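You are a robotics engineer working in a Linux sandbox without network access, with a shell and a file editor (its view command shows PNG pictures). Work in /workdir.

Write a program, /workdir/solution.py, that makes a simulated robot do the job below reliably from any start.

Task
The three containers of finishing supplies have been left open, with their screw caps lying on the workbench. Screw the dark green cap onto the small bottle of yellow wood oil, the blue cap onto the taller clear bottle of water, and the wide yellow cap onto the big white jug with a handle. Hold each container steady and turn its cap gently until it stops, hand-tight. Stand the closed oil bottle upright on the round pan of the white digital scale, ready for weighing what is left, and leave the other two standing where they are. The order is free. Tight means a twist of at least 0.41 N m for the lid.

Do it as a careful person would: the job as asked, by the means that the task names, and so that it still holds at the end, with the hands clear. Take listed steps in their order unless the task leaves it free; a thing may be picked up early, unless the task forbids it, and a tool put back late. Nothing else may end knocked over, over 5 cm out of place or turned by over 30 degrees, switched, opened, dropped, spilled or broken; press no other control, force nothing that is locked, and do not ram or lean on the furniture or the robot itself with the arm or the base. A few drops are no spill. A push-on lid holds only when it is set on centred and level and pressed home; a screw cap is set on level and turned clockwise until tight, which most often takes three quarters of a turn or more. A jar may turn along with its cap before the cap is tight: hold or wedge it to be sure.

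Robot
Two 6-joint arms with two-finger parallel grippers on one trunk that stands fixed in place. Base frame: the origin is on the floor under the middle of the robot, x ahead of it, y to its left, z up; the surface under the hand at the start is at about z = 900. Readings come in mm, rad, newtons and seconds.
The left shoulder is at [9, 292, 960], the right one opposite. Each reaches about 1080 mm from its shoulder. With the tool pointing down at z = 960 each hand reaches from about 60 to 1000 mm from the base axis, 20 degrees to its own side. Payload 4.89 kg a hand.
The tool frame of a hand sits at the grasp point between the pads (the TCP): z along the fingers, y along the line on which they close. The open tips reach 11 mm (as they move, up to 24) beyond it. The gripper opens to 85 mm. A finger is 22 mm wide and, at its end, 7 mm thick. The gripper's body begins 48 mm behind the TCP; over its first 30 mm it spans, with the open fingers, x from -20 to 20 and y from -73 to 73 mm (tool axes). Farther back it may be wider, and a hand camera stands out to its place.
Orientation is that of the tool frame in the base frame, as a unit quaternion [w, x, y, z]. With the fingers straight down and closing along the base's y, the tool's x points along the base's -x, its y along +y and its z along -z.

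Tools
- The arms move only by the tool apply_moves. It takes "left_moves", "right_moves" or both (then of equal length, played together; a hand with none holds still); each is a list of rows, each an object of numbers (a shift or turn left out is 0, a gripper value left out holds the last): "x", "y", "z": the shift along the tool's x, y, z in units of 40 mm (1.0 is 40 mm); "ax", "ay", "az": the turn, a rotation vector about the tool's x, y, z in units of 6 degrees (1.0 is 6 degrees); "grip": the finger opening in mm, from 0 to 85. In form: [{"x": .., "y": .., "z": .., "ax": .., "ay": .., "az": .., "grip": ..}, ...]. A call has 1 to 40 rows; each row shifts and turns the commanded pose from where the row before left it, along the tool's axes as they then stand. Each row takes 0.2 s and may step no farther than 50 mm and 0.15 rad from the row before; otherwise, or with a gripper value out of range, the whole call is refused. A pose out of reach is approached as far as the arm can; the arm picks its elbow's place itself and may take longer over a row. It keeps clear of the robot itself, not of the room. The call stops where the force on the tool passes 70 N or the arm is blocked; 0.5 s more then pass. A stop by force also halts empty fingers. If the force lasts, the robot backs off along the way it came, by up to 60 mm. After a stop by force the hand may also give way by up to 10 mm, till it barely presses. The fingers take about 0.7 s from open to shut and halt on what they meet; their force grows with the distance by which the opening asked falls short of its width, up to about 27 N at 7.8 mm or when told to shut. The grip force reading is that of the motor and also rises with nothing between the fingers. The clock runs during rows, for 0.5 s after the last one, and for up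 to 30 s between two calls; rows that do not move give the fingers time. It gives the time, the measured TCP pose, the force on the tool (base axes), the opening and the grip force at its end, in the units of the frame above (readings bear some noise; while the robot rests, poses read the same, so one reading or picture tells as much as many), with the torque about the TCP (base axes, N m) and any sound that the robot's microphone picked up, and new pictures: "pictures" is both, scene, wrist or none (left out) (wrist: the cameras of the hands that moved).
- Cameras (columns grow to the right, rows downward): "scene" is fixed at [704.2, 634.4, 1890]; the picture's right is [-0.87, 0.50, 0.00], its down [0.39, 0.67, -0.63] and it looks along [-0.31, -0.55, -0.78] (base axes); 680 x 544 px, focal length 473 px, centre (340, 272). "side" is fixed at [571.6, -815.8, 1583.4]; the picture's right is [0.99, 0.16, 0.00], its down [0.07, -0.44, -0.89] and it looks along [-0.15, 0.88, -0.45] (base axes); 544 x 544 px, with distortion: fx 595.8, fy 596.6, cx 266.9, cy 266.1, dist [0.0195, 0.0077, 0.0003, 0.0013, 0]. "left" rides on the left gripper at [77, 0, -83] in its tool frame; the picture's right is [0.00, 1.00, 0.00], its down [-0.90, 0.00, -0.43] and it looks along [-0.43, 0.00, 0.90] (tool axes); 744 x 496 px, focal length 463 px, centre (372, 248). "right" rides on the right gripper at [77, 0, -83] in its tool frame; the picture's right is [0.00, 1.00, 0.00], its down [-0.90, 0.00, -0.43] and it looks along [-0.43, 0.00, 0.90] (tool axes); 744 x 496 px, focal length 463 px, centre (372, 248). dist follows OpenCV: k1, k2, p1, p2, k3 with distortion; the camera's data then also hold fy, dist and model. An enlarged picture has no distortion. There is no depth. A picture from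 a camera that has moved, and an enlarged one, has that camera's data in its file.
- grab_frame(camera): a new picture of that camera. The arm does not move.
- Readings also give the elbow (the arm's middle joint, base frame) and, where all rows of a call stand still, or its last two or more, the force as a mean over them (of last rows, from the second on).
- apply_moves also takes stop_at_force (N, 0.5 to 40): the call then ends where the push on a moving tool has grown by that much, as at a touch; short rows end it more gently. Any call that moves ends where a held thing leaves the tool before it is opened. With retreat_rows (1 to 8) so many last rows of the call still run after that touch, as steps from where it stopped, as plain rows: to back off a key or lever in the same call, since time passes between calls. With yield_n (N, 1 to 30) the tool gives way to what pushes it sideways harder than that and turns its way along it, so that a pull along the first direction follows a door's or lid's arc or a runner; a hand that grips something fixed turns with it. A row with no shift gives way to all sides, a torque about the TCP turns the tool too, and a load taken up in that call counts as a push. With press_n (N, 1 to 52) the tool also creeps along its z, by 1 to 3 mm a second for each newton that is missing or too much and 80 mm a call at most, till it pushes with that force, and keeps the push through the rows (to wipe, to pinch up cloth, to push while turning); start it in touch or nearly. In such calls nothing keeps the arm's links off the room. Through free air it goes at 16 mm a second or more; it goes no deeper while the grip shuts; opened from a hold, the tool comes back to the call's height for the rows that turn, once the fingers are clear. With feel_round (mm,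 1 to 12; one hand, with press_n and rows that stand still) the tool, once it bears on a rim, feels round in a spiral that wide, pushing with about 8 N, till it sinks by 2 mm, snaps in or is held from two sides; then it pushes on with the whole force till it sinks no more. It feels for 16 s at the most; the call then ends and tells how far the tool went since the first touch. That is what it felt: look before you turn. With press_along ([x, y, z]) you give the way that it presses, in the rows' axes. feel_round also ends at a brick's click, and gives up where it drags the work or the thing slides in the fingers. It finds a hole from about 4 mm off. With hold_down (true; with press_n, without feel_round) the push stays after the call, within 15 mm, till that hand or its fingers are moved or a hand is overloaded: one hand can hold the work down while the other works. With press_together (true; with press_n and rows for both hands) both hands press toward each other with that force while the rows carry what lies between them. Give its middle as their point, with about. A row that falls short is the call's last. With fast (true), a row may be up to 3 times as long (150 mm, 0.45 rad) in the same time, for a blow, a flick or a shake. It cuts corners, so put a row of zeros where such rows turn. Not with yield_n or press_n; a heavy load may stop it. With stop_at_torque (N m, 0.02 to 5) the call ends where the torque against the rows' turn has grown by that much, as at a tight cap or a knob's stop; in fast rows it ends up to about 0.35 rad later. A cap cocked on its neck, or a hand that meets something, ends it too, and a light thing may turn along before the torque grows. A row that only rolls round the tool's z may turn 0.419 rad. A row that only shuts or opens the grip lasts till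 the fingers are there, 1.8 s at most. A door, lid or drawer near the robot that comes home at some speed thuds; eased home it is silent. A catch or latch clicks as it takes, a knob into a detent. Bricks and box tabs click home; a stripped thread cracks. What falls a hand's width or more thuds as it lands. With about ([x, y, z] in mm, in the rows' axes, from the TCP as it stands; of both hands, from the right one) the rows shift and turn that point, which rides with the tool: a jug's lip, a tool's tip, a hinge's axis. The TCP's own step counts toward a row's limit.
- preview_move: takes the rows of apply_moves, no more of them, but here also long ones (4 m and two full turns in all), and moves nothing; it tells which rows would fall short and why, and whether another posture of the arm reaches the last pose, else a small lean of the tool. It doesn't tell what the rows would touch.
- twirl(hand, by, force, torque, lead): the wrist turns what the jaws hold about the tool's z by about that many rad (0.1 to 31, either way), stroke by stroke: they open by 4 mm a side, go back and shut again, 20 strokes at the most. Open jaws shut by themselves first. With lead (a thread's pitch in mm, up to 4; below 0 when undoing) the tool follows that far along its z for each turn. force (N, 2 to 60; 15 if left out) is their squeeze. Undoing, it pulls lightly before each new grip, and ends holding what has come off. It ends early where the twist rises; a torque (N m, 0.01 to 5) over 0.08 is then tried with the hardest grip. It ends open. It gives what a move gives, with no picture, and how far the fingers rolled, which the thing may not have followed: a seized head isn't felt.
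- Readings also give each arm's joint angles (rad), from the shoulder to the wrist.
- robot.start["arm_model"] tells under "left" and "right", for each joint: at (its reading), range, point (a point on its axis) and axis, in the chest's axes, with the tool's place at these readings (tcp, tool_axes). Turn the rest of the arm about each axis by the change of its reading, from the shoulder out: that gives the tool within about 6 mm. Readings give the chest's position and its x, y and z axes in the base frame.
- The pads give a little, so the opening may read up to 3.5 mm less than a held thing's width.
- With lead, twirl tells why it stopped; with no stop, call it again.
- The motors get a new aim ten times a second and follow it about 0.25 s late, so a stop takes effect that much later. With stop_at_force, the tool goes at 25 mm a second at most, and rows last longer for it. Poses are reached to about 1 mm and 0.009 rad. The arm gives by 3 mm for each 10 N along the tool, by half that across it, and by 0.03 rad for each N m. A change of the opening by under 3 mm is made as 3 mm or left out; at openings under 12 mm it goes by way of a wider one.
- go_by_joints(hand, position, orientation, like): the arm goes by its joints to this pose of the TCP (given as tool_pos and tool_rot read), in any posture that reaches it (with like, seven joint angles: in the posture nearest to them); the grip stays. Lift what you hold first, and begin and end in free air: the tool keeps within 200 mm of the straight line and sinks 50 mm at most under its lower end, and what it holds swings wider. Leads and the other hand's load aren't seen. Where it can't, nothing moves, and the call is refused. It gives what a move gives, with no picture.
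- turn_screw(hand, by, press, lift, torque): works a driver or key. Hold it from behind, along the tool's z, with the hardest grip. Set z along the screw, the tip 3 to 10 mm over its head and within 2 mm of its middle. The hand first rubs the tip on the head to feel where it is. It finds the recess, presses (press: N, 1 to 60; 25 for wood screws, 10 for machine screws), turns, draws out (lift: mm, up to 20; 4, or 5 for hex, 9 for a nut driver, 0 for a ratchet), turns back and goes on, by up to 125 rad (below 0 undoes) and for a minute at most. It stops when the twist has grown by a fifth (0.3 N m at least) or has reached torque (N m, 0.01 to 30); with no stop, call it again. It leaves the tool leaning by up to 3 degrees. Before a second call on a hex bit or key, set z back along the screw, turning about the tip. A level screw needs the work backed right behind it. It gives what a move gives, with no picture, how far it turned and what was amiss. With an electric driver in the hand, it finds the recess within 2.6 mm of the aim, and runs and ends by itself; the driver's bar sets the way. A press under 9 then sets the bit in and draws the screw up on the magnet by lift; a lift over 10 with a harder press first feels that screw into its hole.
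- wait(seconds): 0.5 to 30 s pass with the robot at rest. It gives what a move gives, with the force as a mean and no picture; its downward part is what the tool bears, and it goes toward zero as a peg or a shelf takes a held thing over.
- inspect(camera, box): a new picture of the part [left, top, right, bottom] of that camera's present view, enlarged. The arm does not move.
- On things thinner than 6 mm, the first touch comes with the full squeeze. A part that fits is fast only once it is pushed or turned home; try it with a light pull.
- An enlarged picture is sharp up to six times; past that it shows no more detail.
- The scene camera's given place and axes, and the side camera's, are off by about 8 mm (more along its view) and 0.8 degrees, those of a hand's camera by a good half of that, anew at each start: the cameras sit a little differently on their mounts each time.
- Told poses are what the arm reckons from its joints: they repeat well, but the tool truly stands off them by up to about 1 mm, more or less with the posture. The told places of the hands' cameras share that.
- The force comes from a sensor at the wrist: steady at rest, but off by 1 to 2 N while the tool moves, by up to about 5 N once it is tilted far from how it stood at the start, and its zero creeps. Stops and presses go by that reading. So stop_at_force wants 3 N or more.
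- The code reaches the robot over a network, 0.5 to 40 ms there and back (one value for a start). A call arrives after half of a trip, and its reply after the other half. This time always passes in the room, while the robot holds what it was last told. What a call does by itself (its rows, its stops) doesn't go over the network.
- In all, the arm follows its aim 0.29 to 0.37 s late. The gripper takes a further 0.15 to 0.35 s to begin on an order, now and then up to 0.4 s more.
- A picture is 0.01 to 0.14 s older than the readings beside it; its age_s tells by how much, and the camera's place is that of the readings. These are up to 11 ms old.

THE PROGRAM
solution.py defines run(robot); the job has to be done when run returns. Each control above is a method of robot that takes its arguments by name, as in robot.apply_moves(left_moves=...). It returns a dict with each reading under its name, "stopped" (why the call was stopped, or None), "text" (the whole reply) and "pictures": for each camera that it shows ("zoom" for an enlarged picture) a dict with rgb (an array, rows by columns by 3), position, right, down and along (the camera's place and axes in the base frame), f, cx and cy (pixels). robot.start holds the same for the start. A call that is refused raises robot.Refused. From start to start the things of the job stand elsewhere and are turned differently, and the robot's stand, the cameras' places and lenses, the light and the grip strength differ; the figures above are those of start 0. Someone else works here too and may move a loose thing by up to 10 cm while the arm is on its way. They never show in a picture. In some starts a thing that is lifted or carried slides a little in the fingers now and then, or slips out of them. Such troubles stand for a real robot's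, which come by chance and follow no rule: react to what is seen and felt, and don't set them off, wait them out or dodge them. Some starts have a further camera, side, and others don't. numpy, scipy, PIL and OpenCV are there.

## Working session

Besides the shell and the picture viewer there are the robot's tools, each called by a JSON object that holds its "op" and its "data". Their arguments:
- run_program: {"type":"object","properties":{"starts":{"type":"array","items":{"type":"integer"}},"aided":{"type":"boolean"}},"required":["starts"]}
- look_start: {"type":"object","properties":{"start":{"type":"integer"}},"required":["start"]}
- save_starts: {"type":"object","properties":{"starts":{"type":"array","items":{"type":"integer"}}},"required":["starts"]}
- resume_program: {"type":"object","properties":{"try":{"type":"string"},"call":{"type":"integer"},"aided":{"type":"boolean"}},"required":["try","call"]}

Start 0 reads:
clock: 0.0
left_tool_pos: [353.6, 158.4, 1329.9]
left_tool_rot: [0.001, 0.001, 1.0, -0.001]
left_wrist_force: [0.0, 0.0, 0.0]
left_torque: [0.0, 0.0, 0.0]
left_grip_width: 85.1
left_gripper_force: 0.0
left_joint angles: [0.38, -0.171, 0.0, 1.227, 1.059, 1.571, 0.379]
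left_elbow: [-10.2, 439.9, 1379.1]
right_tool_pos: [360.9, -143.6, 1328.9]
right_tool_rot: [0.001, 0.0, 1.0, 0.0]
right_wrist_force: [0.0, 0.0, 0.0]
right_torque: [0.0, 0.0, 0.0]
right_grip_width: 85.1
right_gripper_force: 0.1
right_joint angles: [0.41, -0.134, 0.0, 1.201, 1.066, 1.571, 0.41]
right_elbow: [5.0, -435.9, 1381.2]
chest position: [0.0, 0.1, 960.0]
chest axes: [[1.0, 0.0, 0.0], [0.0, 1.0, 0.0], [0.0, 0.0, 1.0]]
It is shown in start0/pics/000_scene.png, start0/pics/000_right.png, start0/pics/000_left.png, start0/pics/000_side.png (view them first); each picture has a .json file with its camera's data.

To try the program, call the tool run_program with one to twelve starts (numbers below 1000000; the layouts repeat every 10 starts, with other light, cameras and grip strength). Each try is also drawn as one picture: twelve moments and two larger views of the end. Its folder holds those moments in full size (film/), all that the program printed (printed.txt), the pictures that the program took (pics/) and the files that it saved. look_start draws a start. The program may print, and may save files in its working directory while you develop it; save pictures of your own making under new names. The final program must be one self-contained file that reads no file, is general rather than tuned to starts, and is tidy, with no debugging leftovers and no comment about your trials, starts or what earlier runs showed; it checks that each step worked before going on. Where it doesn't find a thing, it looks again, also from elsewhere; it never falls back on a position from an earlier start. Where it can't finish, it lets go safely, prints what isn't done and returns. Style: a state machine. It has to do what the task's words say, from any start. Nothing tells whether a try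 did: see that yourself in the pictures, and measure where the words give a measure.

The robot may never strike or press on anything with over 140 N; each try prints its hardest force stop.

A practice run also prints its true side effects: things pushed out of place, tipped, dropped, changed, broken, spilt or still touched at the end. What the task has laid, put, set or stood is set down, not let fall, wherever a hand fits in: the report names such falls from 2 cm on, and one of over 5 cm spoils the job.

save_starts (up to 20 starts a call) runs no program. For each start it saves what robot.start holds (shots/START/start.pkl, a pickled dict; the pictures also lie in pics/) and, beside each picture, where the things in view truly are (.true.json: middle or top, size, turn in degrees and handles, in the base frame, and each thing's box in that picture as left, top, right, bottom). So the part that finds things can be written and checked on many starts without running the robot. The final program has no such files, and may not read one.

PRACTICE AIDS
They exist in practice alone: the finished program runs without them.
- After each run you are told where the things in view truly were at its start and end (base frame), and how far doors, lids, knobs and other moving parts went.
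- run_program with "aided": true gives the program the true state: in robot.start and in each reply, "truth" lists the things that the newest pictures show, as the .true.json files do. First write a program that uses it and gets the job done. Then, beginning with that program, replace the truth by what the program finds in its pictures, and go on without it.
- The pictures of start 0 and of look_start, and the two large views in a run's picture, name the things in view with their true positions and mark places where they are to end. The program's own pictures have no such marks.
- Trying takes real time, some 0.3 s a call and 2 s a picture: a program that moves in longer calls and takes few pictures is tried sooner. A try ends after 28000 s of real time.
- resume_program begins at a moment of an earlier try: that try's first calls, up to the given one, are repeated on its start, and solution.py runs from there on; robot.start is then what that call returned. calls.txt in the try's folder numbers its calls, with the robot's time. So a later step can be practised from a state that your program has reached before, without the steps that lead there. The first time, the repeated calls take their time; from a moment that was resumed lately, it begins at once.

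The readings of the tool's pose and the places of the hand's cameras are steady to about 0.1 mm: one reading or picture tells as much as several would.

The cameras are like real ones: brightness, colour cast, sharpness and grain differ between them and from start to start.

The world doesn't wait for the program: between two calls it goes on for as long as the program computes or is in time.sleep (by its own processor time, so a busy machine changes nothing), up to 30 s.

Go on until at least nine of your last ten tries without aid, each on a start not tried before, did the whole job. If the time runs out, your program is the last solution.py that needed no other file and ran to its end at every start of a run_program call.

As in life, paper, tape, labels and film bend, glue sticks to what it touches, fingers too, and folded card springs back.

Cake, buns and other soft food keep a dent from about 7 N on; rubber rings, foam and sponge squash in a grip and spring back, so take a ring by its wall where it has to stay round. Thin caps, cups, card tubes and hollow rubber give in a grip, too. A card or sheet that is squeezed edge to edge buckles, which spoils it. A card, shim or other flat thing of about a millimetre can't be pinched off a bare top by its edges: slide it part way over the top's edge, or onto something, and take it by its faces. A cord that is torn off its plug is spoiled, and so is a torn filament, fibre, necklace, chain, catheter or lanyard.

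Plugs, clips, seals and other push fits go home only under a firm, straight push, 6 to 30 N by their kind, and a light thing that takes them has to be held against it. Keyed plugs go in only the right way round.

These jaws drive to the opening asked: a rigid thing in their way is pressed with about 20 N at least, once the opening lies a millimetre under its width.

```bash
cd /workdir; ls -laR . | head -50; cat start0/pics/*.json; nproc; free -g; python3 -c "import cv2, scipy, numpy, sys; print(cv2.__version__, scipy.__version__, numpy.__version__, sys.version)"; pip list 2>/dev/null
```

```text
.:
total 16
drwxr-xr-x  4 agent agent 4096 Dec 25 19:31 .
drwxr-xr-x 22 root  root  4096 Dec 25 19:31 ..
drwxr-xr-x  2 agent agent 4096 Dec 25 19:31 pics
drwxr-xr-x  3 agent agent 4096 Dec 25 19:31 start0

./pics:
total 8
drwxr-xr-x 2 agent agent 4096 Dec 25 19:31 .
drwxr-xr-x 4 agent agent 4096 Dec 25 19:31 ..

./start0:
total 12
drwxr-xr-x 3 agent agent 4096 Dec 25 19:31 .
drwxr-xr-x 4 agent agent 4096 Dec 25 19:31 ..
drwxr-xr-x 2 agent agent 4096 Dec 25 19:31 pics

./start0/pics:
total 2020
drwxr-xr-x 2 agent agent   4096 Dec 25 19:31 .
drwxr-xr-x 3 agent agent   4096 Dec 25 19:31 ..
-rw-r--r-- 1 agent agent    189 Jan  1  1970 000_left.json
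-rw-r--r-- 1 agent agent 541002 Jan  1  1970 000_left.png
-rw-r--r-- 1 agent agent    195 Jan  1  1970 000_right.json
-rw-r--r-- 1 agent agent 489701 Jan  1  1970 000_right.png
-rw-r--r-- 1 agent agent    196 Jan  1  1970 000_scene.json
-rw-r--r-- 1 agent agent 570640 Jan  1  1970 000_scene.png
-rw-r--r-- 1 agent agent    273 Jan  1  1970 000_side.json
-rw-r--r-- 1 agent agent 430088 Jan  1  1970 000_side.png
{"position": [277.1, 158.4, 1412.4], "right": [0.0011, 1.0, -0.0022], "down": [0.902, 0.0, 0.4317], "along": [0.4317, -0.0025, -0.902], "f": 463.3, "cx": 372.0, "cy": 248.0, "age_s": 0.041}{"position": [283.5, -144.2, 1412.3], "right": [0.0004, 1.0, -0.0012], "down": [0.9021, 0.0001, 0.4315], "along": [0.4315, -0.0013, -0.9021], "f": 463.3, "cx": 372.0, "cy": 248.0, "age_s": 0.039}{"position": [704.2, 634.4, 1890.0], "right": [-0.8675, 0.4975, 0.0], "down": [0.3861, 0.6732, -0.6307], "along": [-0.3137, -0.5471, -0.7761], "f": 473.1, "cx": 340.0, "cy": 272.0, "age_s": 0.043}{"position": [571.6, -815.8, 1583.4], "right": [0.9867, 0.1628, 0.0], "down": [0.0731, -0.4432, -0.8934], "along": [-0.1455, 0.8815, -0.4492], "f": 595.8, "cx": 266.9, "cy": 266.1, "fy": 596.6, "dist": [0.0195, 0.0077, 0.0003, 0.0013, 0], "model": "radial", "age_s": 0.024}2
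               total        used        free      shared  buff/cache   available
Mem:               3           0           3           0           0           3
Swap:              0           0           0
4.12.0 1.16.1 2.3.5 3.13.15 (main, Aug  5 2026, 12:25:43) [GCC 15.3.0]
```

View /workdir/start0/pics/000_scene.png

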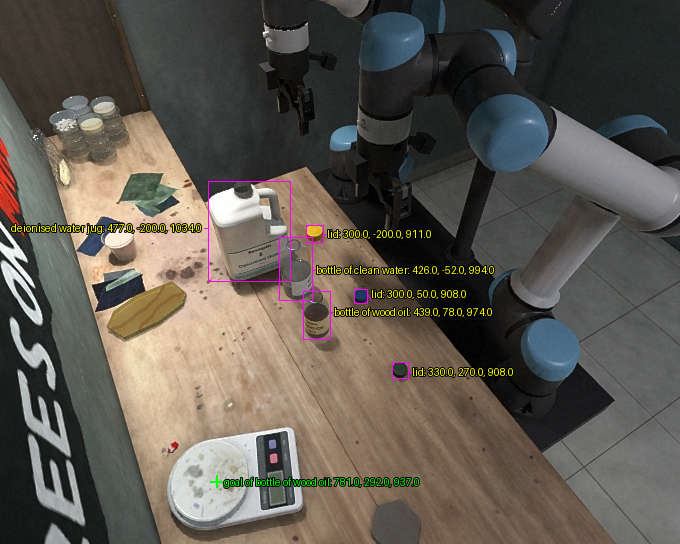

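View /workdir/start0/pics/000_right.png

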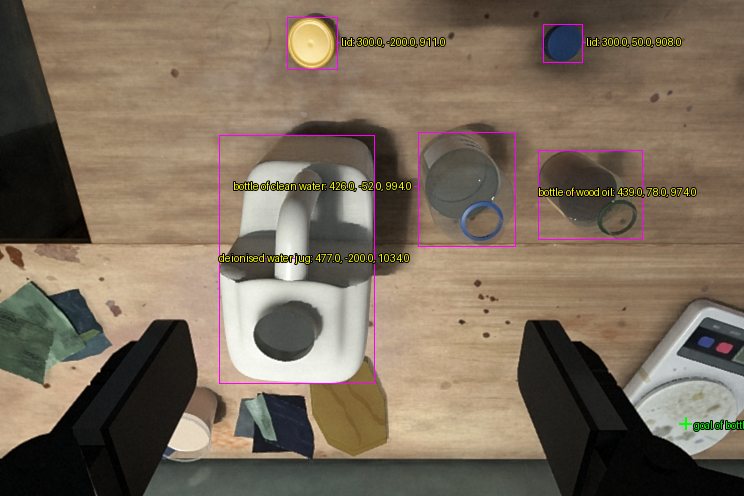

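View /workdir/start0/pics/000_left.png

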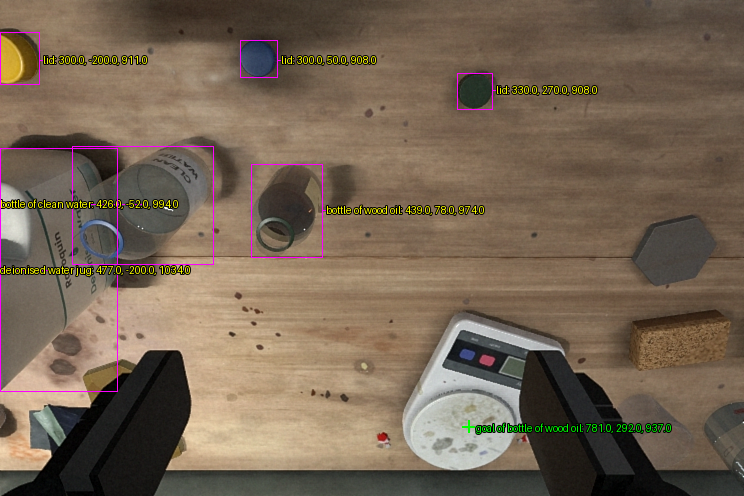

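View /workdir/start0/pics/000_side.png

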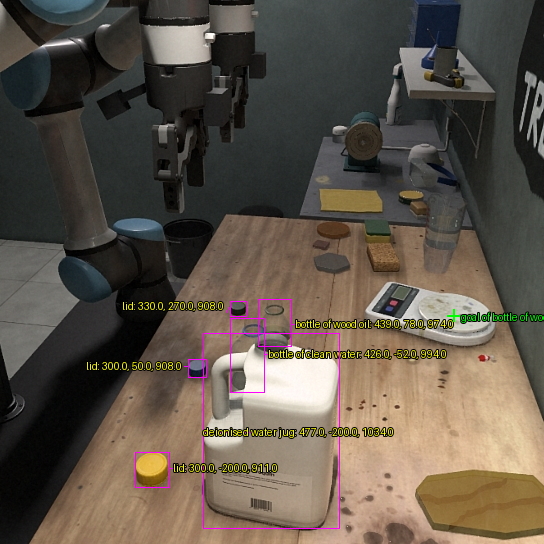

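{"op": "save_starts", "data": {"starts": [0,1,2,3,4,5,6,7,8,9,10,11,12,13,14,15,16,17,18,19]}}

```text
shots/0: start.pkl, pics/000_scene.true.json, pics/000_right.true.json, pics/000_left.true.json, pics/000_side.true.json
shots/1: start.pkl, pics/000_scene.true.json, pics/000_right.true.json, pics/000_left.true.json, pics/000_side.true.json
shots/2: start.pkl, pics/000_scene.true.json, pics/000_right.true.json, pics/000_left.true.json, pics/000_side.true.json
shots/3: start.pkl, pics/000_scene.true.json, pics/000_right.true.json, pics/000_left.true.json, pics/000_side.true.json
shots/4: start.pkl, pics/000_scene.true.json, pics/000_right.true.json, pics/000_left.true.json, pics/000_side.true.json
shots/5: start.pkl, pics/000_scene.true.json, pics/000_right.true.json, pics/000_left.true.json, pics/000_side.true.json
shots/6: start.pkl, pics/000_scene.true.json, pics/000_right.true.json, pics/000_left.true.json, pics/000_side.true.json
shots/7: start.pkl, pics/000_scene.true.json, pics/000_right.true.json, pics/000_left.true.json, pics/000_side.true.json
shots/8: start.pkl, pics/000_scene.true.json, pics/000_right.true.json, pics/000_left.true.json, pics/000_side.true.json
shots/9: start.pkl, pics/000_scene.true.json, pics/000_right.true.json, pics/000_left.true.json, pics/000_side.true.json
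shots/10: start.pkl, pics/000_scene.true.json, pics/000_right.true.json, pics/000_left.true.json, pics/000_side.true.json
shots/11: start.pkl, pics/000_scene.true.json, pics/000_right.true.json, pics/000_left.true.json, pics/000_side.true.json
shots/12: start.pkl, pics/000_scene.true.json, pics/000_right.true.json, pics/000_left.true.json, pics/000_side.true.json
shots/13: start.pkl, pics/000_scene.true.json, pics/000_right.true.json, pics/000_left.true.json, pics/000_side.true.json
shots/14: start.pkl, pics/000_scene.true.json, pics/000_right.true.json, pics/000_left.true.json, pics/000_side.true.json
shots/15: start.pkl, pics/000_scene.true.json, pics/000_right.true.json, pics/000_left.true.json, pics/000_side.true.json
shots/16: start.pkl, pics/000_scene.true.json, pics/000_right.true.json, pics/000_left.true.json, pics/000_side.true.json
shots/17: start.pkl, pics/000_scene.true.json, pics/000_right.true.json, pics/000_left.true.json, pics/000_side.true.json
shots/18: start.pkl, pics/000_scene.true.json, pics/000_right.true.json, pics/000_left.true.json, pics/000_side.true.json
shots/19: start.pkl, pics/000_scene.true.json, pics/000_right.true.json, pics/000_left.true.json, pics/000_side.true.json
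```

```bash
cd /workdir; ls shots/0 shots/0/pics; cat shots/0/pics/000_scene.true.json; echo; python3 -c "
import pickle
s=pickle.load(open('shots/0/start.pkl','rb'))
for k,v in s.items():
    if k=='pictures':
        for c,p in v.items(): print(c,{a:(b if a!='rgb' else b.shape) for a,b in p.items()})
    else: print(k,repr(v))
"
```

```text
shots/0:
pics
start.pkl

shots/0/pics:
000_left.json
000_left.png
000_left.true.json
000_right.json
000_right.png
000_right.true.json
000_scene.json
000_scene.png
000_scene.true.json
000_side.json
000_side.png
000_side.true.json
{"time_s": 0.0, "things": [{"name": "bottle of wood oil", "centre": [439.0, 78.0, 974.0], "size": [60.0, 60.0, 148.0], "yaw": 128.0, "tilt": 0, "foot_top_z": [900.0, 1048.0], "box": [303, 291, 330, 339]}, {"name": "bottle of clean water", "centre": [426.0, -52.0, 994.0], "size": [74.0, 74.0, 188.0], "yaw": -126.0, "tilt": 0, "foot_top_z": [900.0, 1088.0], "box": [279, 237, 312, 300]}, {"name": "deionised water jug", "centre": [477.0, -200.0, 1034.0], "size": [170.0, 118.0, 268.0], "yaw": 176.0, "tilt": 0, "foot_top_z": [900.0, 1168.0], "handles": [[408.0, -196.0, 1071.0]], "box": [208, 181, 290, 281]}, {"name": "scale pan", "top": [781.0, 292.0, 937.0], "size": [100.0, 100.0], "yaw": -90.0}, {"name": "lid", "centre": [300.0, -200.0, 911.0], "size": [48.0, 48.0, 22.0], "yaw": -90.0, "tilt": 0, "foot_top_z": [900.0, 922.0], "box": [306, 225, 323, 242]}, {"name": "lid", "centre": [330.0, 270.0, 908.0], "size": [34.0, 34.0, 16.0], "yaw": -90.0, "tilt": 0, "foot_top_z": [900.0, 916.0], "box": [392, 362, 408, 378]}, {"name": "lid", "centre": [300.0, 50.0, 908.0], "size": [34.0, 34.0, 16.0], "yaw": -90.0, "tilt": 0, "foot_top_z": [900.0, 916.0], "box": [354, 289, 367, 303]}]}
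stopped None
text 'clock: 0.0\nleft_tool_pos: [353.6, 158.4, 1329.9]\nleft_tool_rot: [0.001, 0.001, 1.0, -0.001]\nleft_wrist_force: [0.0, 0.0, 0.0]\nleft_torque: [0.0, 0.0, 0.0]\nleft_grip_width: 85.1\nleft_gripper_force: 0.0\nleft_joint angles: [0.38, -0.171, 0.0, 1.227, 1.059, 1.571, 0.379]\nleft_elbow: [-10.2, 439.9, 1379.1]\nright_tool_pos: [360.9, -143.6, 1328.9]\nright_tool_rot: [0.001, 0.0, 1.0, 0.0]\nright_wrist_force: [0.0, 0.0, 0.0]\nright_torque: [0.0, 0.0, 0.0]\nright_grip_width: 85.1\nright_gripper_force: 0.1\nright_joint angles: [0.41, -0.134, 0.0, 1.201, 1.066, 1.571, 0.41]\nright_elbow: [5.0, -435.9, 1381.2]\nchest position: [0.0, 0.1, 960.0]\nchest axes: [[1.0, 0.0, 0.0], [0.0, 1.0, 0.0], [0.0, 0.0, 1.0]]'
clock 0.0
left_tool_pos [353.6, 158.4, 1329.9]
left_tool_rot [0.001, 0.001, 1.0, -0.001]
left_wrist_force [0.0, 0.0, 0.0]
left_torque [0.0, 0.0, 0.0]
left_grip_width 85.1
left_gripper_force 0.0
left_joint angles [0.38, -0.171, 0.0, 1.227, 1.059, 1.571, 0.379]
left_elbow [-10.2, 439.9, 1379.1]
right_tool_pos [360.9, -143.6, 1328.9]
right_tool_rot [0.001, 0.0, 1.0, 0.0]
right_wrist_force [0.0, 0.0, 0.0]
right_torque [0.0, 0.0, 0.0]
right_grip_width 85.1
right_gripper_force 0.1
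right_joint angles [0.41, -0.134, 0.0, 1.201, 1.066, 1.571, 0.41]
right_elbow [5.0, -435.9, 1381.2]
chest position [0.0, 0.1, 960.0]
chest axes [[1.0, 0.0, 0.0], [0.0, 1.0, 0.0], [0.0, 0.0, 1.0]]
scene {'position': array([ 704.2,  634.4, 1890. ]), 'right': array([-0.8675,  0.4975,  0.    ]), 'down': array([ 0.3861,  0.6732, -0.6307]), 'along': array([-0.3137, -0.5471, -0.7761]), 'f': 473.1, 'cx': 340.0, 'cy': 272.0, 'age_s': 0.043, 'rgb': (544, 680, 3)}
right {'position': array([ 283.5, -144.2, 1412.3]), 'right': array([ 4.0e-04,  1.0e+00, -1.2e-03]), 'down': array([9.021e-01, 1.000e-04, 4.315e-01]), 'along': array([ 0.4315, -0.0013, -0.9021]), 'f': 463.3, 'cx': 372.0, 'cy': 248.0, 'age_s': 0.039, 'rgb': (496, 744, 3)}
left {'position': array([ 277.1,  158.4, 1412.4]), 'right': array([ 0.0011,  1.    , -0.0022]), 'down': array([0.902 , 0.    , 0.4317]), 'along': array([ 0.4317, -0.0025, -0.902 ]), 'f': 463.3, 'cx': 372.0, 'cy': 248.0, 'age_s': 0.041, 'rgb': (496, 744, 3)}
side {'position': array([ 571.6, -815.8, 1583.4]), 'right': array([0.9867, 0.1628, 0.    ]), 'down': array([ 0.0731, -0.4432, -0.8934]), 'along': array([-0.1455,  0.8815, -0.4492]), 'f': 595.8, 'cx': 266.9, 'cy': 266.1, 'fy': 596.6, 'dist': array([0.0195, 0.0077, 0.0003, 0.0013, 0.    ]), 'model': 'radial', 'age_s': 0.024, 'rgb': (544, 544, 3)}
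arm_model {'left': {'at': [0.37996, -0.17052, 0.0, 1.22732, 1.05872, 1.5701, 0.37909], 'range': [[-2.96706, 2.96706], [-1.65806, 1.95477], [0.0, 0.0], [0.03491, 2.86234], [-1.15192, 4.76475], [-2.96706, 2.96706], [-3.05433, 3.05433]], 'point': [[60.0, 420.0, 0.0], [8.8, 291.8, 0.0], [8.8, 291.8, 0.0], [-9.6, 440.2, 418.8], [307.5, 313.7, 611.6], [260.4, 195.7, 611.6], [353.4, 158.5, 511.8]], 'axis': [[0.0, 0.0, -1.0], [0.3708, 0.9287, 0.0], [0.0, 0.0, 0.0], [0.3708, 0.9287, 0.0], [-0.3708, -0.9287, 0.0], [0.9287, -0.3708, 0.0019], [-0.0016, 0.0013, 1.0]], 'slides': [False, False, False, False, False, False, False], 'tcp': [353.6, 158.3, 369.7], 'tool_axes': [[-1.0, 0.0009, -0.0016], [0.0009, 1.0, -0.0013], [0.0016, -0.0013, -1.0]]}, 'right': {'at': [0.4098, -0.13509, 0.0, 1.20061, 1.06692, 1.57149, 0.4098], 'range': [[-2.96706, 2.96706], [-1.65806, 1.95477], [0.0, 0.0], [0.03491, 2.86234], [-1.15192, 4.76475], [-2.96706, 2.96706], [-3.05433, 3.05433]], 'point': [[60.0, -420.0, 0.0], [5.0, -293.4, 0.0], [5.0, -293.4, 0.0], [4.7, -436.4, 421.1], [319.4, -299.7, 610.8], [268.8, -183.2, 610.8], [360.6, -143.4, 511.0]], 'axis': [[0.0, 0.0, 1.0], [-0.3984, 0.9172, 0.0], [0.0, 0.0, 0.0], [-0.3984, 0.9172, 0.0], [0.3984, -0.9172, 0.0], [-0.9172, -0.3984, -0.0012], [0.0014, -0.0001, -1.0]], 'slides': [False, False, False, False, False, False, False], 'tcp': [360.8, -143.4, 368.9], 'tool_axes': [[-1.0, 0.0, -0.0014], [0.0, 1.0, -0.0001], [0.0014, -0.0001, -1.0]]}}
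```

```bash
cd /workdir; cat > dump.py <<'E'
import json,pickle,glob,sys
for i in range(20):
    s=pickle.load(open(f'shots/{i}/start.pkl','rb'))
    th={}
    for f in sorted(glob.glob(f'shots/{i}/pics/*.true.json')):
        for t in json.load(open(f))['things']:
            th[(t['name'],tuple(t.get('centre',t.get('top'))))]=t
    print('==',i,s['left_tool_pos'],s['right_tool_pos'],s['chest position'],list(s['pictures']), s['pictures']['left']['f'],s['pictures']['left']['rgb'].shape)
    for k,t in sorted(th.items()):
        print('   ',k,t['size'],t['yaw'],t.get('foot_top_z'),t.get('handles',''))
E
python3 dump.py
```

```text
== 0 [353.6, 158.4, 1329.9] [360.9, -143.6, 1328.9] [0.0, 0.1, 960.0] ['scene', 'right', 'left', 'side'] 463.3 (496, 744, 3)
    ('bottle of clean water', (426.0, -52.0, 994.0)) [74.0, 74.0, 188.0] -126.0 [900.0, 1088.0] 
    ('bottle of wood oil', (439.0, 78.0, 974.0)) [60.0, 60.0, 148.0] 128.0 [900.0, 1048.0] 
    ('deionised water jug', (477.0, -200.0, 1034.0)) [170.0, 118.0, 268.0] 176.0 [900.0, 1168.0] [[408.0, -196.0, 1071.0]]
    ('lid', (300.0, -200.0, 911.0)) [48.0, 48.0, 22.0] -90.0 [900.0, 922.0] 
    ('lid', (300.0, 50.0, 908.0)) [34.0, 34.0, 16.0] -90.0 [900.0, 916.0] 
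    ('lid', (330.0, 270.0, 908.0)) [34.0, 34.0, 16.0] -90.0 [900.0, 916.0] 
    ('scale pan', (781.0, 292.0, 937.0)) [100.0, 100.0] -90.0 None 
== 1 [355.0, 314.7, 1350.3] [381.5, -69.2, 1328.9] [0.0, 0.1, 960.1] ['scene', 'right', 'left', 'side'] 463.3 (496, 744, 3)
    ('bottle of clean water', (475.0, 116.0, 994.0)) [74.0, 74.0, 188.0] 102.0 [900.0, 1088.0] 
    ('bottle of wood oil', (353.0, 191.0, 974.0)) [60.0, 60.0, 148.0] 97.0 [900.0, 1048.0] 
    ('deionised water jug', (508.0, -83.0, 1034.0)) [170.0, 118.0, 268.0] -149.0 [900.0, 1168.0] [[449.0, -119.0, 1071.0]]
    ('lid', (350.0, -150.0, 911.0)) [48.0, 48.0, 22.0] -90.0 [900.0, 922.0] 
    ('lid', (380.0, 320.0, 908.0)) [34.0, 34.0, 16.0] -90.0 [900.0, 916.0] 
    ('scale pan', (831.0, 342.0, 937.0)) [100.0, 100.0] -90.0 None 
== 2 [353.1, 160.8, 1329.0] [362.2, -139.1, 1329.9] [0.2, -0.2, 960.0] ['scene', 'right', 'left', 'side'] 463.3 (496, 744, 3)
    ('bottle of clean water', (668.0, 22.0, 994.0)) [74.0, 74.0, 188.0] 43.0 [900.0, 1088.0] 
    ('bottle of wood oil', (540.0, 230.0, 974.0)) [60.0, 60.0, 148.0] -98.0 [900.0, 1048.0] 
    ('deionised water jug', (663.0, -377.0, 1034.0)) [170.0, 118.0, 268.0] 51.0 [900.0, 1168.0] [[707.0, -323.0, 1071.0]]
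    ('lid', (350.0, -200.0, 911.0)) [48.0, 48.0, 22.0] -90.0 [900.0, 922.0] 
    ('lid', (350.0, 50.0, 908.0)) [34.0, 34.0, 16.0] -90.0 [900.0, 916.0] 
    ('lid', (380.0, 270.0, 908.0)) [34.0, 34.0, 16.0] -90.0 [900.0, 916.0] 
    ('scale pan', (832.0, 291.0, 937.0)) [100.0, 100.0] -90.0 None 
== 3 [332.6, 199.7, 1328.8] [358.8, -146.6, 1328.8] [0.0, -0.0, 960.0] ['scene', 'right', 'left', 'side'] 463.3 (496, 744, 3)
    ('bottle of clean water', (399.0, 132.0, 994.0)) [74.0, 74.0, 188.0] -70.0 [900.0, 1088.0] 
    ('bottle of wood oil', (612.0, 231.0, 974.0)) [60.0, 60.0, 148.0] 119.0 [900.0, 1048.0] 
    ('deionised water jug', (521.0, -404.0, 1034.0)) [170.0, 118.0, 268.0] -168.0 [900.0, 1168.0] [[453.0, -418.0, 1071.0]]
    ('lid', (400.0, -200.0, 911.0)) [48.0, 48.0, 22.0] -90.0 [900.0, 922.0] 
    ('lid', (400.0, 50.0, 908.0)) [34.0, 34.0, 16.0] -90.0 [900.0, 916.0] 
    ('lid', (430.0, 270.0, 908.0)) [34.0, 34.0, 16.0] -90.0 [900.0, 916.0] 
    ('scale pan', (881.0, 292.0, 937.0)) [100.0, 100.0] -90.0 None 
== 4 [369.5, 119.0, 1367.9] [349.8, -168.1, 1329.0] [0.1, 0.0, 960.0] ['scene', 'right', 'left', 'side'] 463.3 (496, 744, 3)
    ('bottle of clean water', (504.0, -68.0, 994.0)) [74.0, 74.0, 188.0] -20.0 [900.0, 1088.0] 
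    ('bottle of wood oil', (423.0, 120.0, 974.0)) [60.0, 60.0, 148.0] -78.0 [900.0, 1048.0] 
    ('deionised water jug', (467.0, -396.0, 1034.0)) [170.0, 118.0, 268.0] -104.0 [900.0, 1168.0] [[450.0, -464.0, 1071.0]]
    ('lid', (350.0, -200.0, 911.0)) [48.0, 48.0, 22.0] -90.0 [900.0, 922.0] 
    ('scale pan', (832.0, 291.0, 937.0)) [100.0, 100.0] -90.0 None 
== 5 [340.9, 185.6, 1329.1] [363.2, -135.5, 1328.6] [0.0, -0.0, 960.1] ['scene', 'right', 'left', 'side'] 463.3 (496, 744, 3)
    ('bottle of clean water', (565.0, 103.0, 994.0)) [74.0, 74.0, 188.0] 38.0 [900.0, 1088.0] 
    ('bottle of wood oil', (614.0, 328.0, 974.0)) [60.0, 60.0, 148.0] -3.0 [900.0, 1048.0] 
    ('deionised water jug', (527.0, -344.0, 1034.0)) [170.0, 118.0, 268.0] -22.0 [900.0, 1168.0] [[591.0, -370.0, 1071.0]]
    ('lid', (400.0, -150.0, 911.0)) [48.0, 48.0, 22.0] -90.0 [900.0, 922.0] 
    ('lid', (400.0, 100.0, 908.0)) [34.0, 34.0, 16.0] -90.0 [900.0, 916.0] 
    ('lid', (430.0, 320.0, 908.0)) [34.0, 34.0, 16.0] -90.0 [900.0, 916.0] 
    ('scale pan', (882.0, 341.0, 937.0)) [100.0, 100.0] -90.0 None 
== 6 [352.7, 160.3, 1328.2] [351.5, -163.8, 1355.6] [0.0, 0.1, 960.0] ['scene', 'right', 'left', 'side'] 463.3 (496, 744, 3)
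    ('bottle of clean water', (626.0, -103.0, 994.0)) [74.0, 74.0, 188.0] -174.0 [900.0, 1088.0] 
    ('bottle of wood oil', (590.0, 164.0, 974.0)) [60.0, 60.0, 148.0] -17.0 [900.0, 1048.0] 
    ('deionised water jug', (565.0, -378.0, 1034.0)) [170.0, 118.0, 268.0] -166.0 [900.0, 1168.0] [[498.0, -395.0, 1071.0]]
    ('lid', (400.0, -150.0, 911.0)) [48.0, 48.0, 22.0] -90.0 [900.0, 922.0] 
    ('lid', (400.0, 100.0, 908.0)) [34.0, 34.0, 16.0] -90.0 [900.0, 916.0] 
    ('scale pan', (882.0, 341.0, 937.0)) [100.0, 100.0] -90.0 None 
== 7 [355.4, 156.2, 1329.0] [334.1, -197.0, 1363.1] [0.1, 0.0, 960.0] ['scene', 'right', 'left', 'side'] 463.3 (496, 744, 3)
    ('bottle of clean water', (534.0, -153.0, 994.0)) [74.0, 74.0, 188.0] 102.0 [900.0, 1088.0] 
    ('bottle of wood oil', (610.0, 127.0, 974.0)) [60.0, 60.0, 148.0] 16.0 [900.0, 1048.0] 
    ('deionised water jug', (501.0, -361.0, 1034.0)) [170.0, 118.0, 268.0] 58.0 [900.0, 1168.0] [[538.0, -302.0, 1071.0]]
    ('lid', (300.0, -200.0, 911.0)) [48.0, 48.0, 22.0] -90.0 [900.0, 922.0] 
    ('lid', (300.0, 50.0, 908.0)) [34.0, 34.0, 16.0] -90.0 [900.0, 916.0] 
    ('lid', (330.0, 270.0, 908.0)) [34.0, 34.0, 16.0] -90.0 [900.0, 916.0] 
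    ('scale pan', (781.0, 292.0, 937.0)) [100.0, 100.0] -90.0 None 
== 8 [352.8, 161.1, 1329.2] [364.7, -132.8, 1371.1] [0.0, -0.1, 959.8] ['scene', 'right', 'left', 'side'] 463.3 (496, 744, 3)
    ('bottle of clean water', (605.0, 85.0, 994.0)) [74.0, 74.0, 188.0] 135.0 [900.0, 1088.0] 
    ('bottle of wood oil', (496.0, 68.0, 974.0)) [60.0, 60.0, 148.0] 57.0 [900.0, 1048.0] 
    ('deionised water jug', (580.0, -242.0, 1034.0)) [170.0, 118.0, 268.0] 113.0 [900.0, 1168.0] [[553.0, -178.0, 1071.0]]
    ('lid', (350.0, 50.0, 908.0)) [34.0, 34.0, 16.0] -90.0 [900.0, 916.0] 
    ('lid', (380.0, 270.0, 908.0)) [34.0, 34.0, 16.0] -90.0 [900.0, 916.0] 
    ('scale pan', (832.0, 291.0, 937.0)) [100.0, 100.0] -90.0 None 
== 9 [363.3, 135.8, 1328.5] [354.3, -158.1, 1329.1] [-0.0, -0.1, 960.0] ['scene', 'right', 'left', 'side'] 463.3 (496, 744, 3)
    ('bottle of clean water', (462.0, -38.0, 994.0)) [74.0, 74.0, 188.0] -40.0 [900.0, 1088.0] 
    ('bottle of wood oil', (633.0, 139.0, 974.0)) [60.0, 60.0, 148.0] -169.0 [900.0, 1048.0] 
    ('deionised water jug', (539.0, -267.0, 1034.0)) [170.0, 118.0, 268.0] -102.0 [900.0, 1168.0] [[525.0, -335.0, 1071.0]]
    ('lid', (400.0, -200.0, 911.0)) [48.0, 48.0, 22.0] -90.0 [900.0, 922.0] 
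    ('lid', (400.0, 50.0, 908.0)) [34.0, 34.0, 16.0] -90.0 [900.0, 916.0] 
    ('lid', (430.0, 270.0, 908.0)) [34.0, 34.0, 16.0] -90.0 [900.0, 916.0] 
    ('scale pan', (882.0, 291.0, 937.0)) [100.0, 100.0] -90.0 None 
== 10 [346.8, 174.6, 1373.6] [349.4, -168.8, 1328.7] [0.1, -0.0, 959.9] ['scene', 'right', 'left', 'side'] 463.3 (496, 744, 3)
    ('bottle of clean water', (426.0, -52.0, 994.0)) [74.0, 74.0, 188.0] -126.0 [900.0, 1088.0] 
    ('bottle of wood oil', (439.0, 78.0, 974.0)) [60.0, 60.0, 148.0] 128.0 [900.0, 1048.0] 
    ('deionised water jug', (477.0, -200.0, 1034.0)) [170.0, 118.0, 268.0] 176.0 [900.0, 1168.0] [[408.0, -196.0, 1071.0]]
    ('lid', (300.0, -200.0, 911.0)) [48.0, 48.0, 22.0] -90.0 [900.0, 922.0] 
    ('scale pan', (782.0, 291.0, 937.0)) [100.0, 100.0] -90.0 None 
== 11 [334.3, 196.9, 1350.7] [382.9, -62.6, 1329.1] [-0.0, 0.2, 960.0] ['scene', 'right', 'left', 'side'] 463.3 (496, 744, 3)
    ('bottle of clean water', (475.0, 116.0, 994.0)) [74.0, 74.0, 188.0] 102.0 [900.0, 1088.0] 
    ('bottle of wood oil', (353.0, 191.0, 974.0)) [60.0, 60.0, 148.0] 97.0 [900.0, 1048.0] 
    ('deionised water jug', (508.0, -83.0, 1034.0)) [170.0, 118.0, 268.0] -149.0 [900.0, 1168.0] [[449.0, -119.0, 1071.0]]
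    ('lid', (350.0, -150.0, 911.0)) [48.0, 48.0, 22.0] -90.0 [900.0, 922.0] 
    ('lid', (350.0, 100.0, 908.0)) [34.0, 34.0, 16.0] -90.0 [900.0, 916.0] 
    ('scale pan', (832.0, 341.0, 937.0)) [100.0, 100.0] -90.0 None 
== 12 [346.5, 173.9, 1329.0] [351.5, -164.2, 1377.0] [-0.1, 0.0, 960.0] ['scene', 'right', 'left', 'side'] 463.3 (496, 744, 3)
    ('bottle of clean water', (668.0, 22.0, 994.0)) [74.0, 74.0, 188.0] 43.0 [900.0, 1088.0] 
    ('bottle of wood oil', (540.0, 230.0, 974.0)) [60.0, 60.0, 148.0] -98.0 [900.0, 1048.0] 
    ('deionised water jug', (663.0, -377.0, 1034.0)) [170.0, 118.0, 268.0] 51.0 [900.0, 1168.0] [[707.0, -323.0, 1071.0]]
    ('lid', (350.0, 50.0, 908.0)) [34.0, 34.0, 16.0] -90.0 [900.0, 916.0] 
    ('lid', (380.0, 270.0, 908.0)) [34.0, 34.0, 16.0] -90.0 [900.0, 916.0] 
    ('scale pan', (832.0, 291.0, 937.0)) [100.0, 100.0] -90.0 None 
== 13 [359.8, 145.0, 1329.0] [356.7, -152.0, 1328.3] [-0.1, -0.0, 959.9] ['scene', 'right', 'left', 'side'] 463.3 (496, 744, 3)
    ('bottle of clean water', (399.0, 132.0, 994.0)) [74.0, 74.0, 188.0] -70.0 [900.0, 1088.0] 
    ('bottle of wood oil', (612.0, 231.0, 974.0)) [60.0, 60.0, 148.0] 119.0 [900.0, 1048.0] 
    ('deionised water jug', (521.0, -404.0, 1034.0)) [170.0, 118.0, 268.0] -168.0 [900.0, 1168.0] [[453.0, -418.0, 1071.0]]
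    ('lid', (400.0, -200.0, 911.0)) [48.0, 48.0, 22.0] -90.0 [900.0, 922.0] 
    ('lid', (400.0, 50.0, 908.0)) [34.0, 34.0, 16.0] -90.0 [900.0, 916.0] 
    ('lid', (430.0, 270.0, 908.0)) [34.0, 34.0, 16.0] -90.0 [900.0, 916.0] 
    ('scale pan', (881.0, 292.0, 937.0)) [100.0, 100.0] -90.0 None 
== 14 [373.6, 105.0, 1375.3] [334.6, -196.4, 1329.0] [-0.0, 0.0, 959.9] ['scene', 'right', 'left', 'side'] 463.3 (496, 744, 3)
    ('bottle of clean water', (504.0, -68.0, 994.0)) [74.0, 74.0, 188.0] -20.0 [900.0, 1088.0] 
    ('bottle of wood oil', (423.0, 120.0, 974.0)) [60.0, 60.0, 148.0] -78.0 [900.0, 1048.0] 
    ('deionised water jug', (467.0, -396.0, 1034.0)) [170.0, 118.0, 268.0] -104.0 [900.0, 1168.0] [[450.0, -464.0, 1071.0]]
    ('lid', (350.0, -200.0, 911.0)) [48.0, 48.0, 22.0] -90.0 [900.0, 922.0] 
    ('scale pan', (832.0, 291.0, 937.0)) [100.0, 100.0] -90.0 None 
== 15 [383.0, 280.4, 1328.7] [382.6, -64.8, 1328.5] [0.2, -0.1, 960.1] ['scene', 'right', 'left', 'side'] 463.3 (496, 744, 3)
    ('bottle of clean water', (565.0, 103.0, 994.0)) [74.0, 74.0, 188.0] 38.0 [900.0, 1088.0] 
    ('bottle of wood oil', (614.0, 328.0, 974.0)) [60.0, 60.0, 148.0] -3.0 [900.0, 1048.0] 
    ('deionised water jug', (527.0, -344.0, 1034.0)) [170.0, 118.0, 268.0] -22.0 [900.0, 1168.0] [[591.0, -370.0, 1071.0]]
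    ('lid', (400.0, -150.0, 911.0)) [48.0, 48.0, 22.0] -90.0 [900.0, 922.0] 
    ('lid', (400.0, 100.0, 908.0)) [34.0, 34.0, 16.0] -90.0 [900.0, 916.0] 
    ('lid', (430.0, 320.0, 908.0)) [34.0, 34.0, 16.0] -90.0 [900.0, 916.0] 
    ('scale pan', (882.0, 341.0, 937.0)) [100.0, 100.0] -90.0 None 
== 16 [364.0, 134.6, 1365.0] [341.0, -184.5, 1328.9] [-0.0, -0.1, 960.0] ['scene', 'right', 'left', 'side'] 463.3 (496, 744, 3)
    ('bottle of clean water', (626.0, -103.0, 994.0)) [74.0, 74.0, 188.0] -174.0 [900.0, 1088.0] 
    ('bottle of wood oil', (590.0, 164.0, 974.0)) [60.0, 60.0, 148.0] -17.0 [900.0, 1048.0] 
    ('deionised water jug', (565.0, -378.0, 1034.0)) [170.0, 118.0, 268.0] -166.0 [900.0, 1168.0] [[498.0, -395.0, 1071.0]]
    ('lid', (400.0, -150.0, 911.0)) [48.0, 48.0, 22.0] -90.0 [900.0, 922.0] 
    ('scale pan', (882.0, 341.0, 937.0)) [100.0, 100.0] -90.0 None 
== 17 [373.2, 107.2, 1378.2] [345.4, -176.0, 1328.8] [0.0, -0.1, 960.1] ['scene', 'right', 'left', 'side'] 463.3 (496, 744, 3)
    ('bottle of clean water', (534.0, -153.0, 994.0)) [74.0, 74.0, 188.0] 102.0 [900.0, 1088.0] 
    ('bottle of wood oil', (610.0, 127.0, 974.0)) [60.0, 60.0, 148.0] 16.0 [900.0, 1048.0] 
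    ('deionised water jug', (501.0, -361.0, 1034.0)) [170.0, 118.0, 268.0] 58.0 [900.0, 1168.0] [[538.0, -302.0, 1071.0]]
    ('lid', (300.0, -200.0, 911.0)) [48.0, 48.0, 22.0] -90.0 [900.0, 922.0] 
    ('scale pan', (782.0, 291.0, 937.0)) [100.0, 100.0] -90.0 None 
== 18 [341.8, 183.6, 1380.6] [358.7, -147.8, 1328.9] [0.1, -0.1, 960.0] ['scene', 'right', 'left', 'side'] 463.3 (496, 744, 3)
    ('bottle of clean water', (605.0, 85.0, 994.0)) [74.0, 74.0, 188.0] 135.0 [900.0, 1088.0] 
    ('bottle of wood oil', (496.0, 68.0, 974.0)) [60.0, 60.0, 148.0] 57.0 [900.0, 1048.0] 
    ('deionised water jug', (580.0, -242.0, 1034.0)) [170.0, 118.0, 268.0] 113.0 [900.0, 1168.0] [[553.0, -178.0, 1071.0]]
    ('lid', (350.0, -200.0, 911.0)) [48.0, 48.0, 22.0] -90.0 [900.0, 922.0] 
    ('scale pan', (832.0, 291.0, 937.0)) [100.0, 100.0] -90.0 None 
== 19 [354.5, 157.2, 1328.7] [360.9, -142.4, 1329.1] [-0.1, -0.0, 960.1] ['scene', 'right', 'left', 'side'] 463.3 (496, 744, 3)
    ('bottle of clean water', (462.0, -38.0, 994.0)) [74.0, 74.0, 188.0] -40.0 [900.0, 1088.0] 
    ('bottle of wood oil', (633.0, 139.0, 974.0)) [60.0, 60.0, 148.0] -169.0 [900.0, 1048.0] 
    ('deionised water jug', (539.0, -267.0, 1034.0)) [170.0, 118.0, 268.0] -102.0 [900.0, 1168.0] [[525.0, -335.0, 1071.0]]
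    ('lid', (400.0, -200.0, 911.0)) [48.0, 48.0, 22.0] -90.0 [900.0, 922.0] 
    ('lid', (400.0, 50.0, 908.0)) [34.0, 34.0, 16.0] -90.0 [900.0, 916.0] 
    ('lid', (430.0, 270.0, 908.0)) [34.0, 34.0, 16.0] -90.0 [900.0, 916.0] 
    ('scale pan', (882.0, 291.0, 937.0)) [100.0, 100.0] -90.0 None 
```

```bash
cd /workdir; mkdir -p v; python3 -c "
import cv2,numpy as np
for name,rng in (('a',range(0,6)),('b',range(6,12))):
    ims=[cv2.imread(f'shots/{i}/pics/000_scene.png') for i in rng]
    ims=[cv2.resize(i,(680,544)) for i in ims]
    cv2.imwrite(f'v/scene_{name}.png',np.vstack([np.hstack(ims[:3]),np.hstack(ims[3:])]))
"
```

```text
(no output)
```

View /workdir/v/scene_a.png

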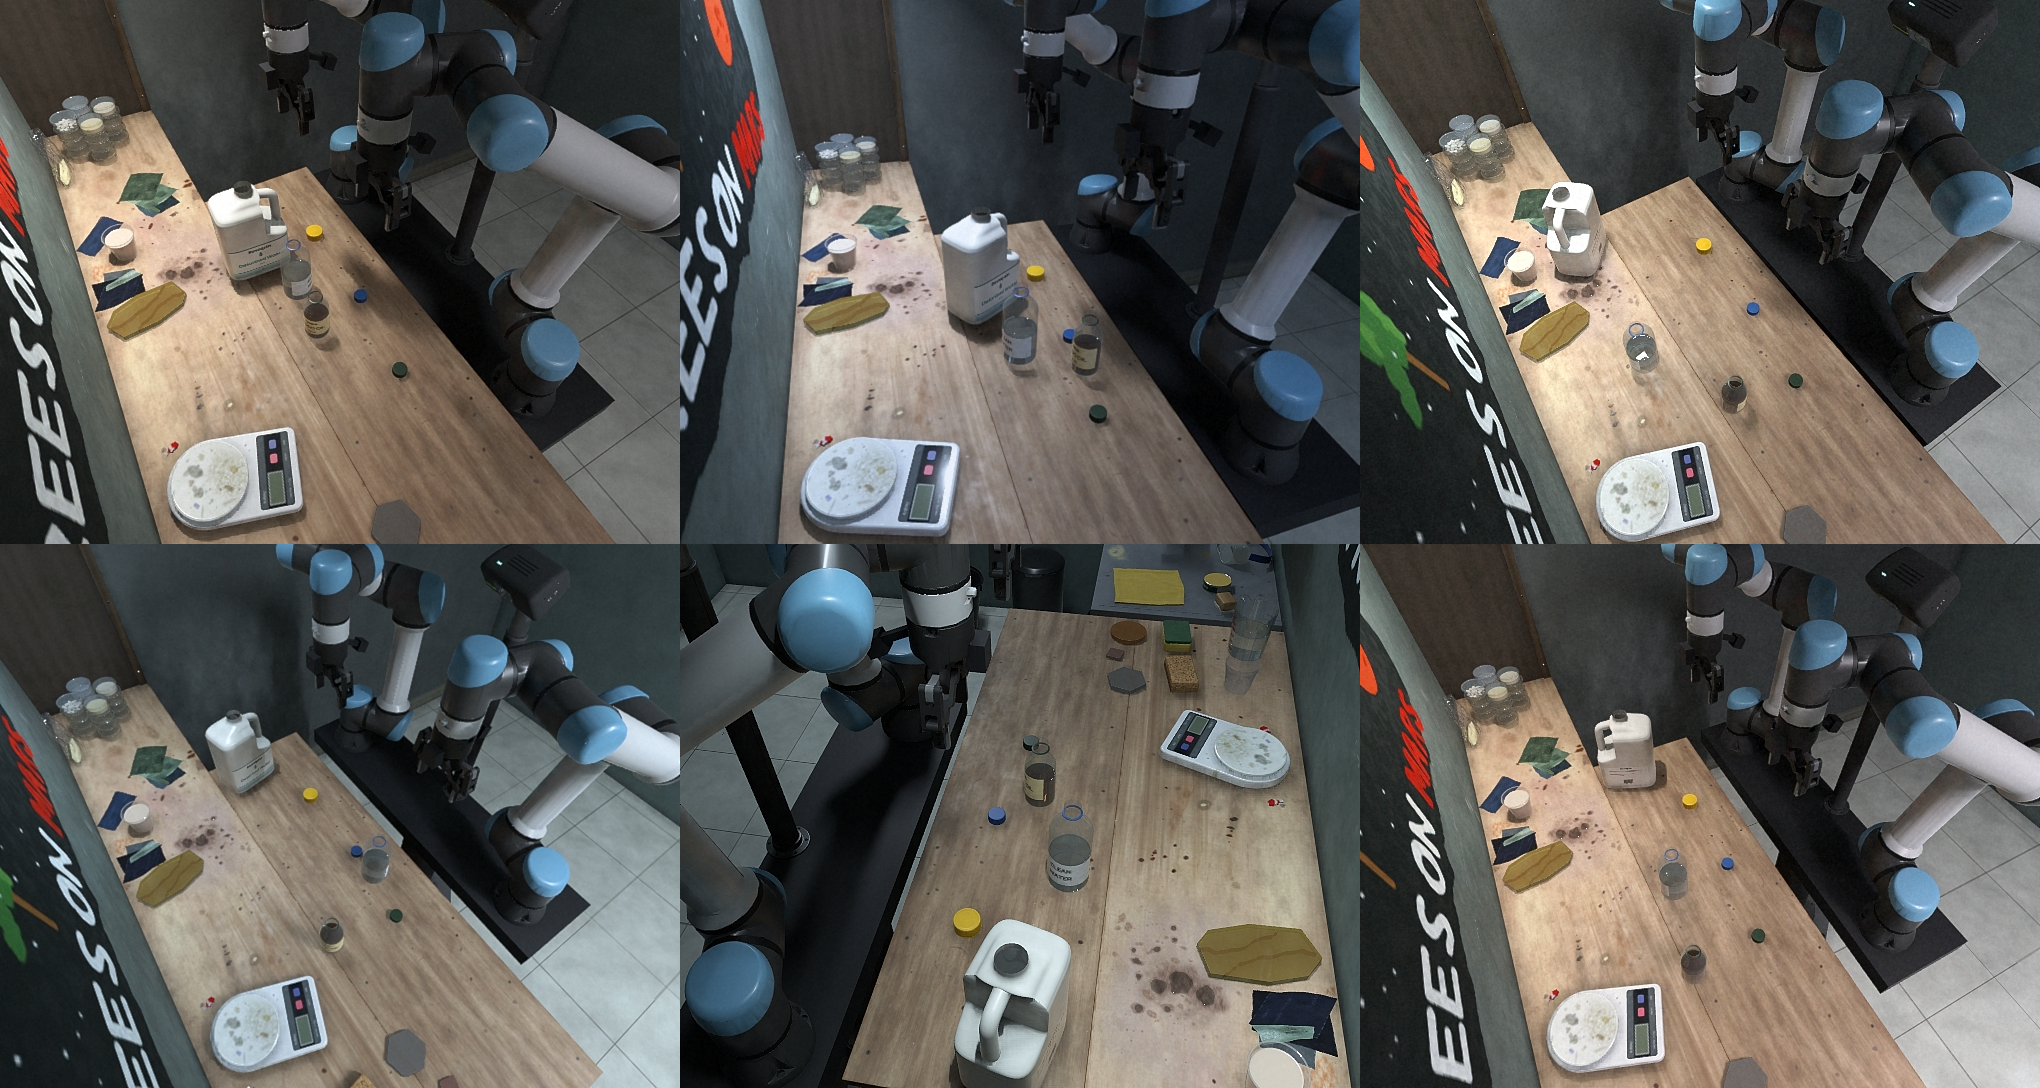

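```bash
cd /workdir; python3 -c "
import cv2,numpy as np
rows=[]
for i in (1,2,3,4):
    rows.append(np.hstack([cv2.imread(f'shots/{i}/pics/000_{c}.png') for c in ('right','left')]))
cv2.imwrite('v/w_a.png',np.vstack(rows))
"
```

```text
(no output)
```

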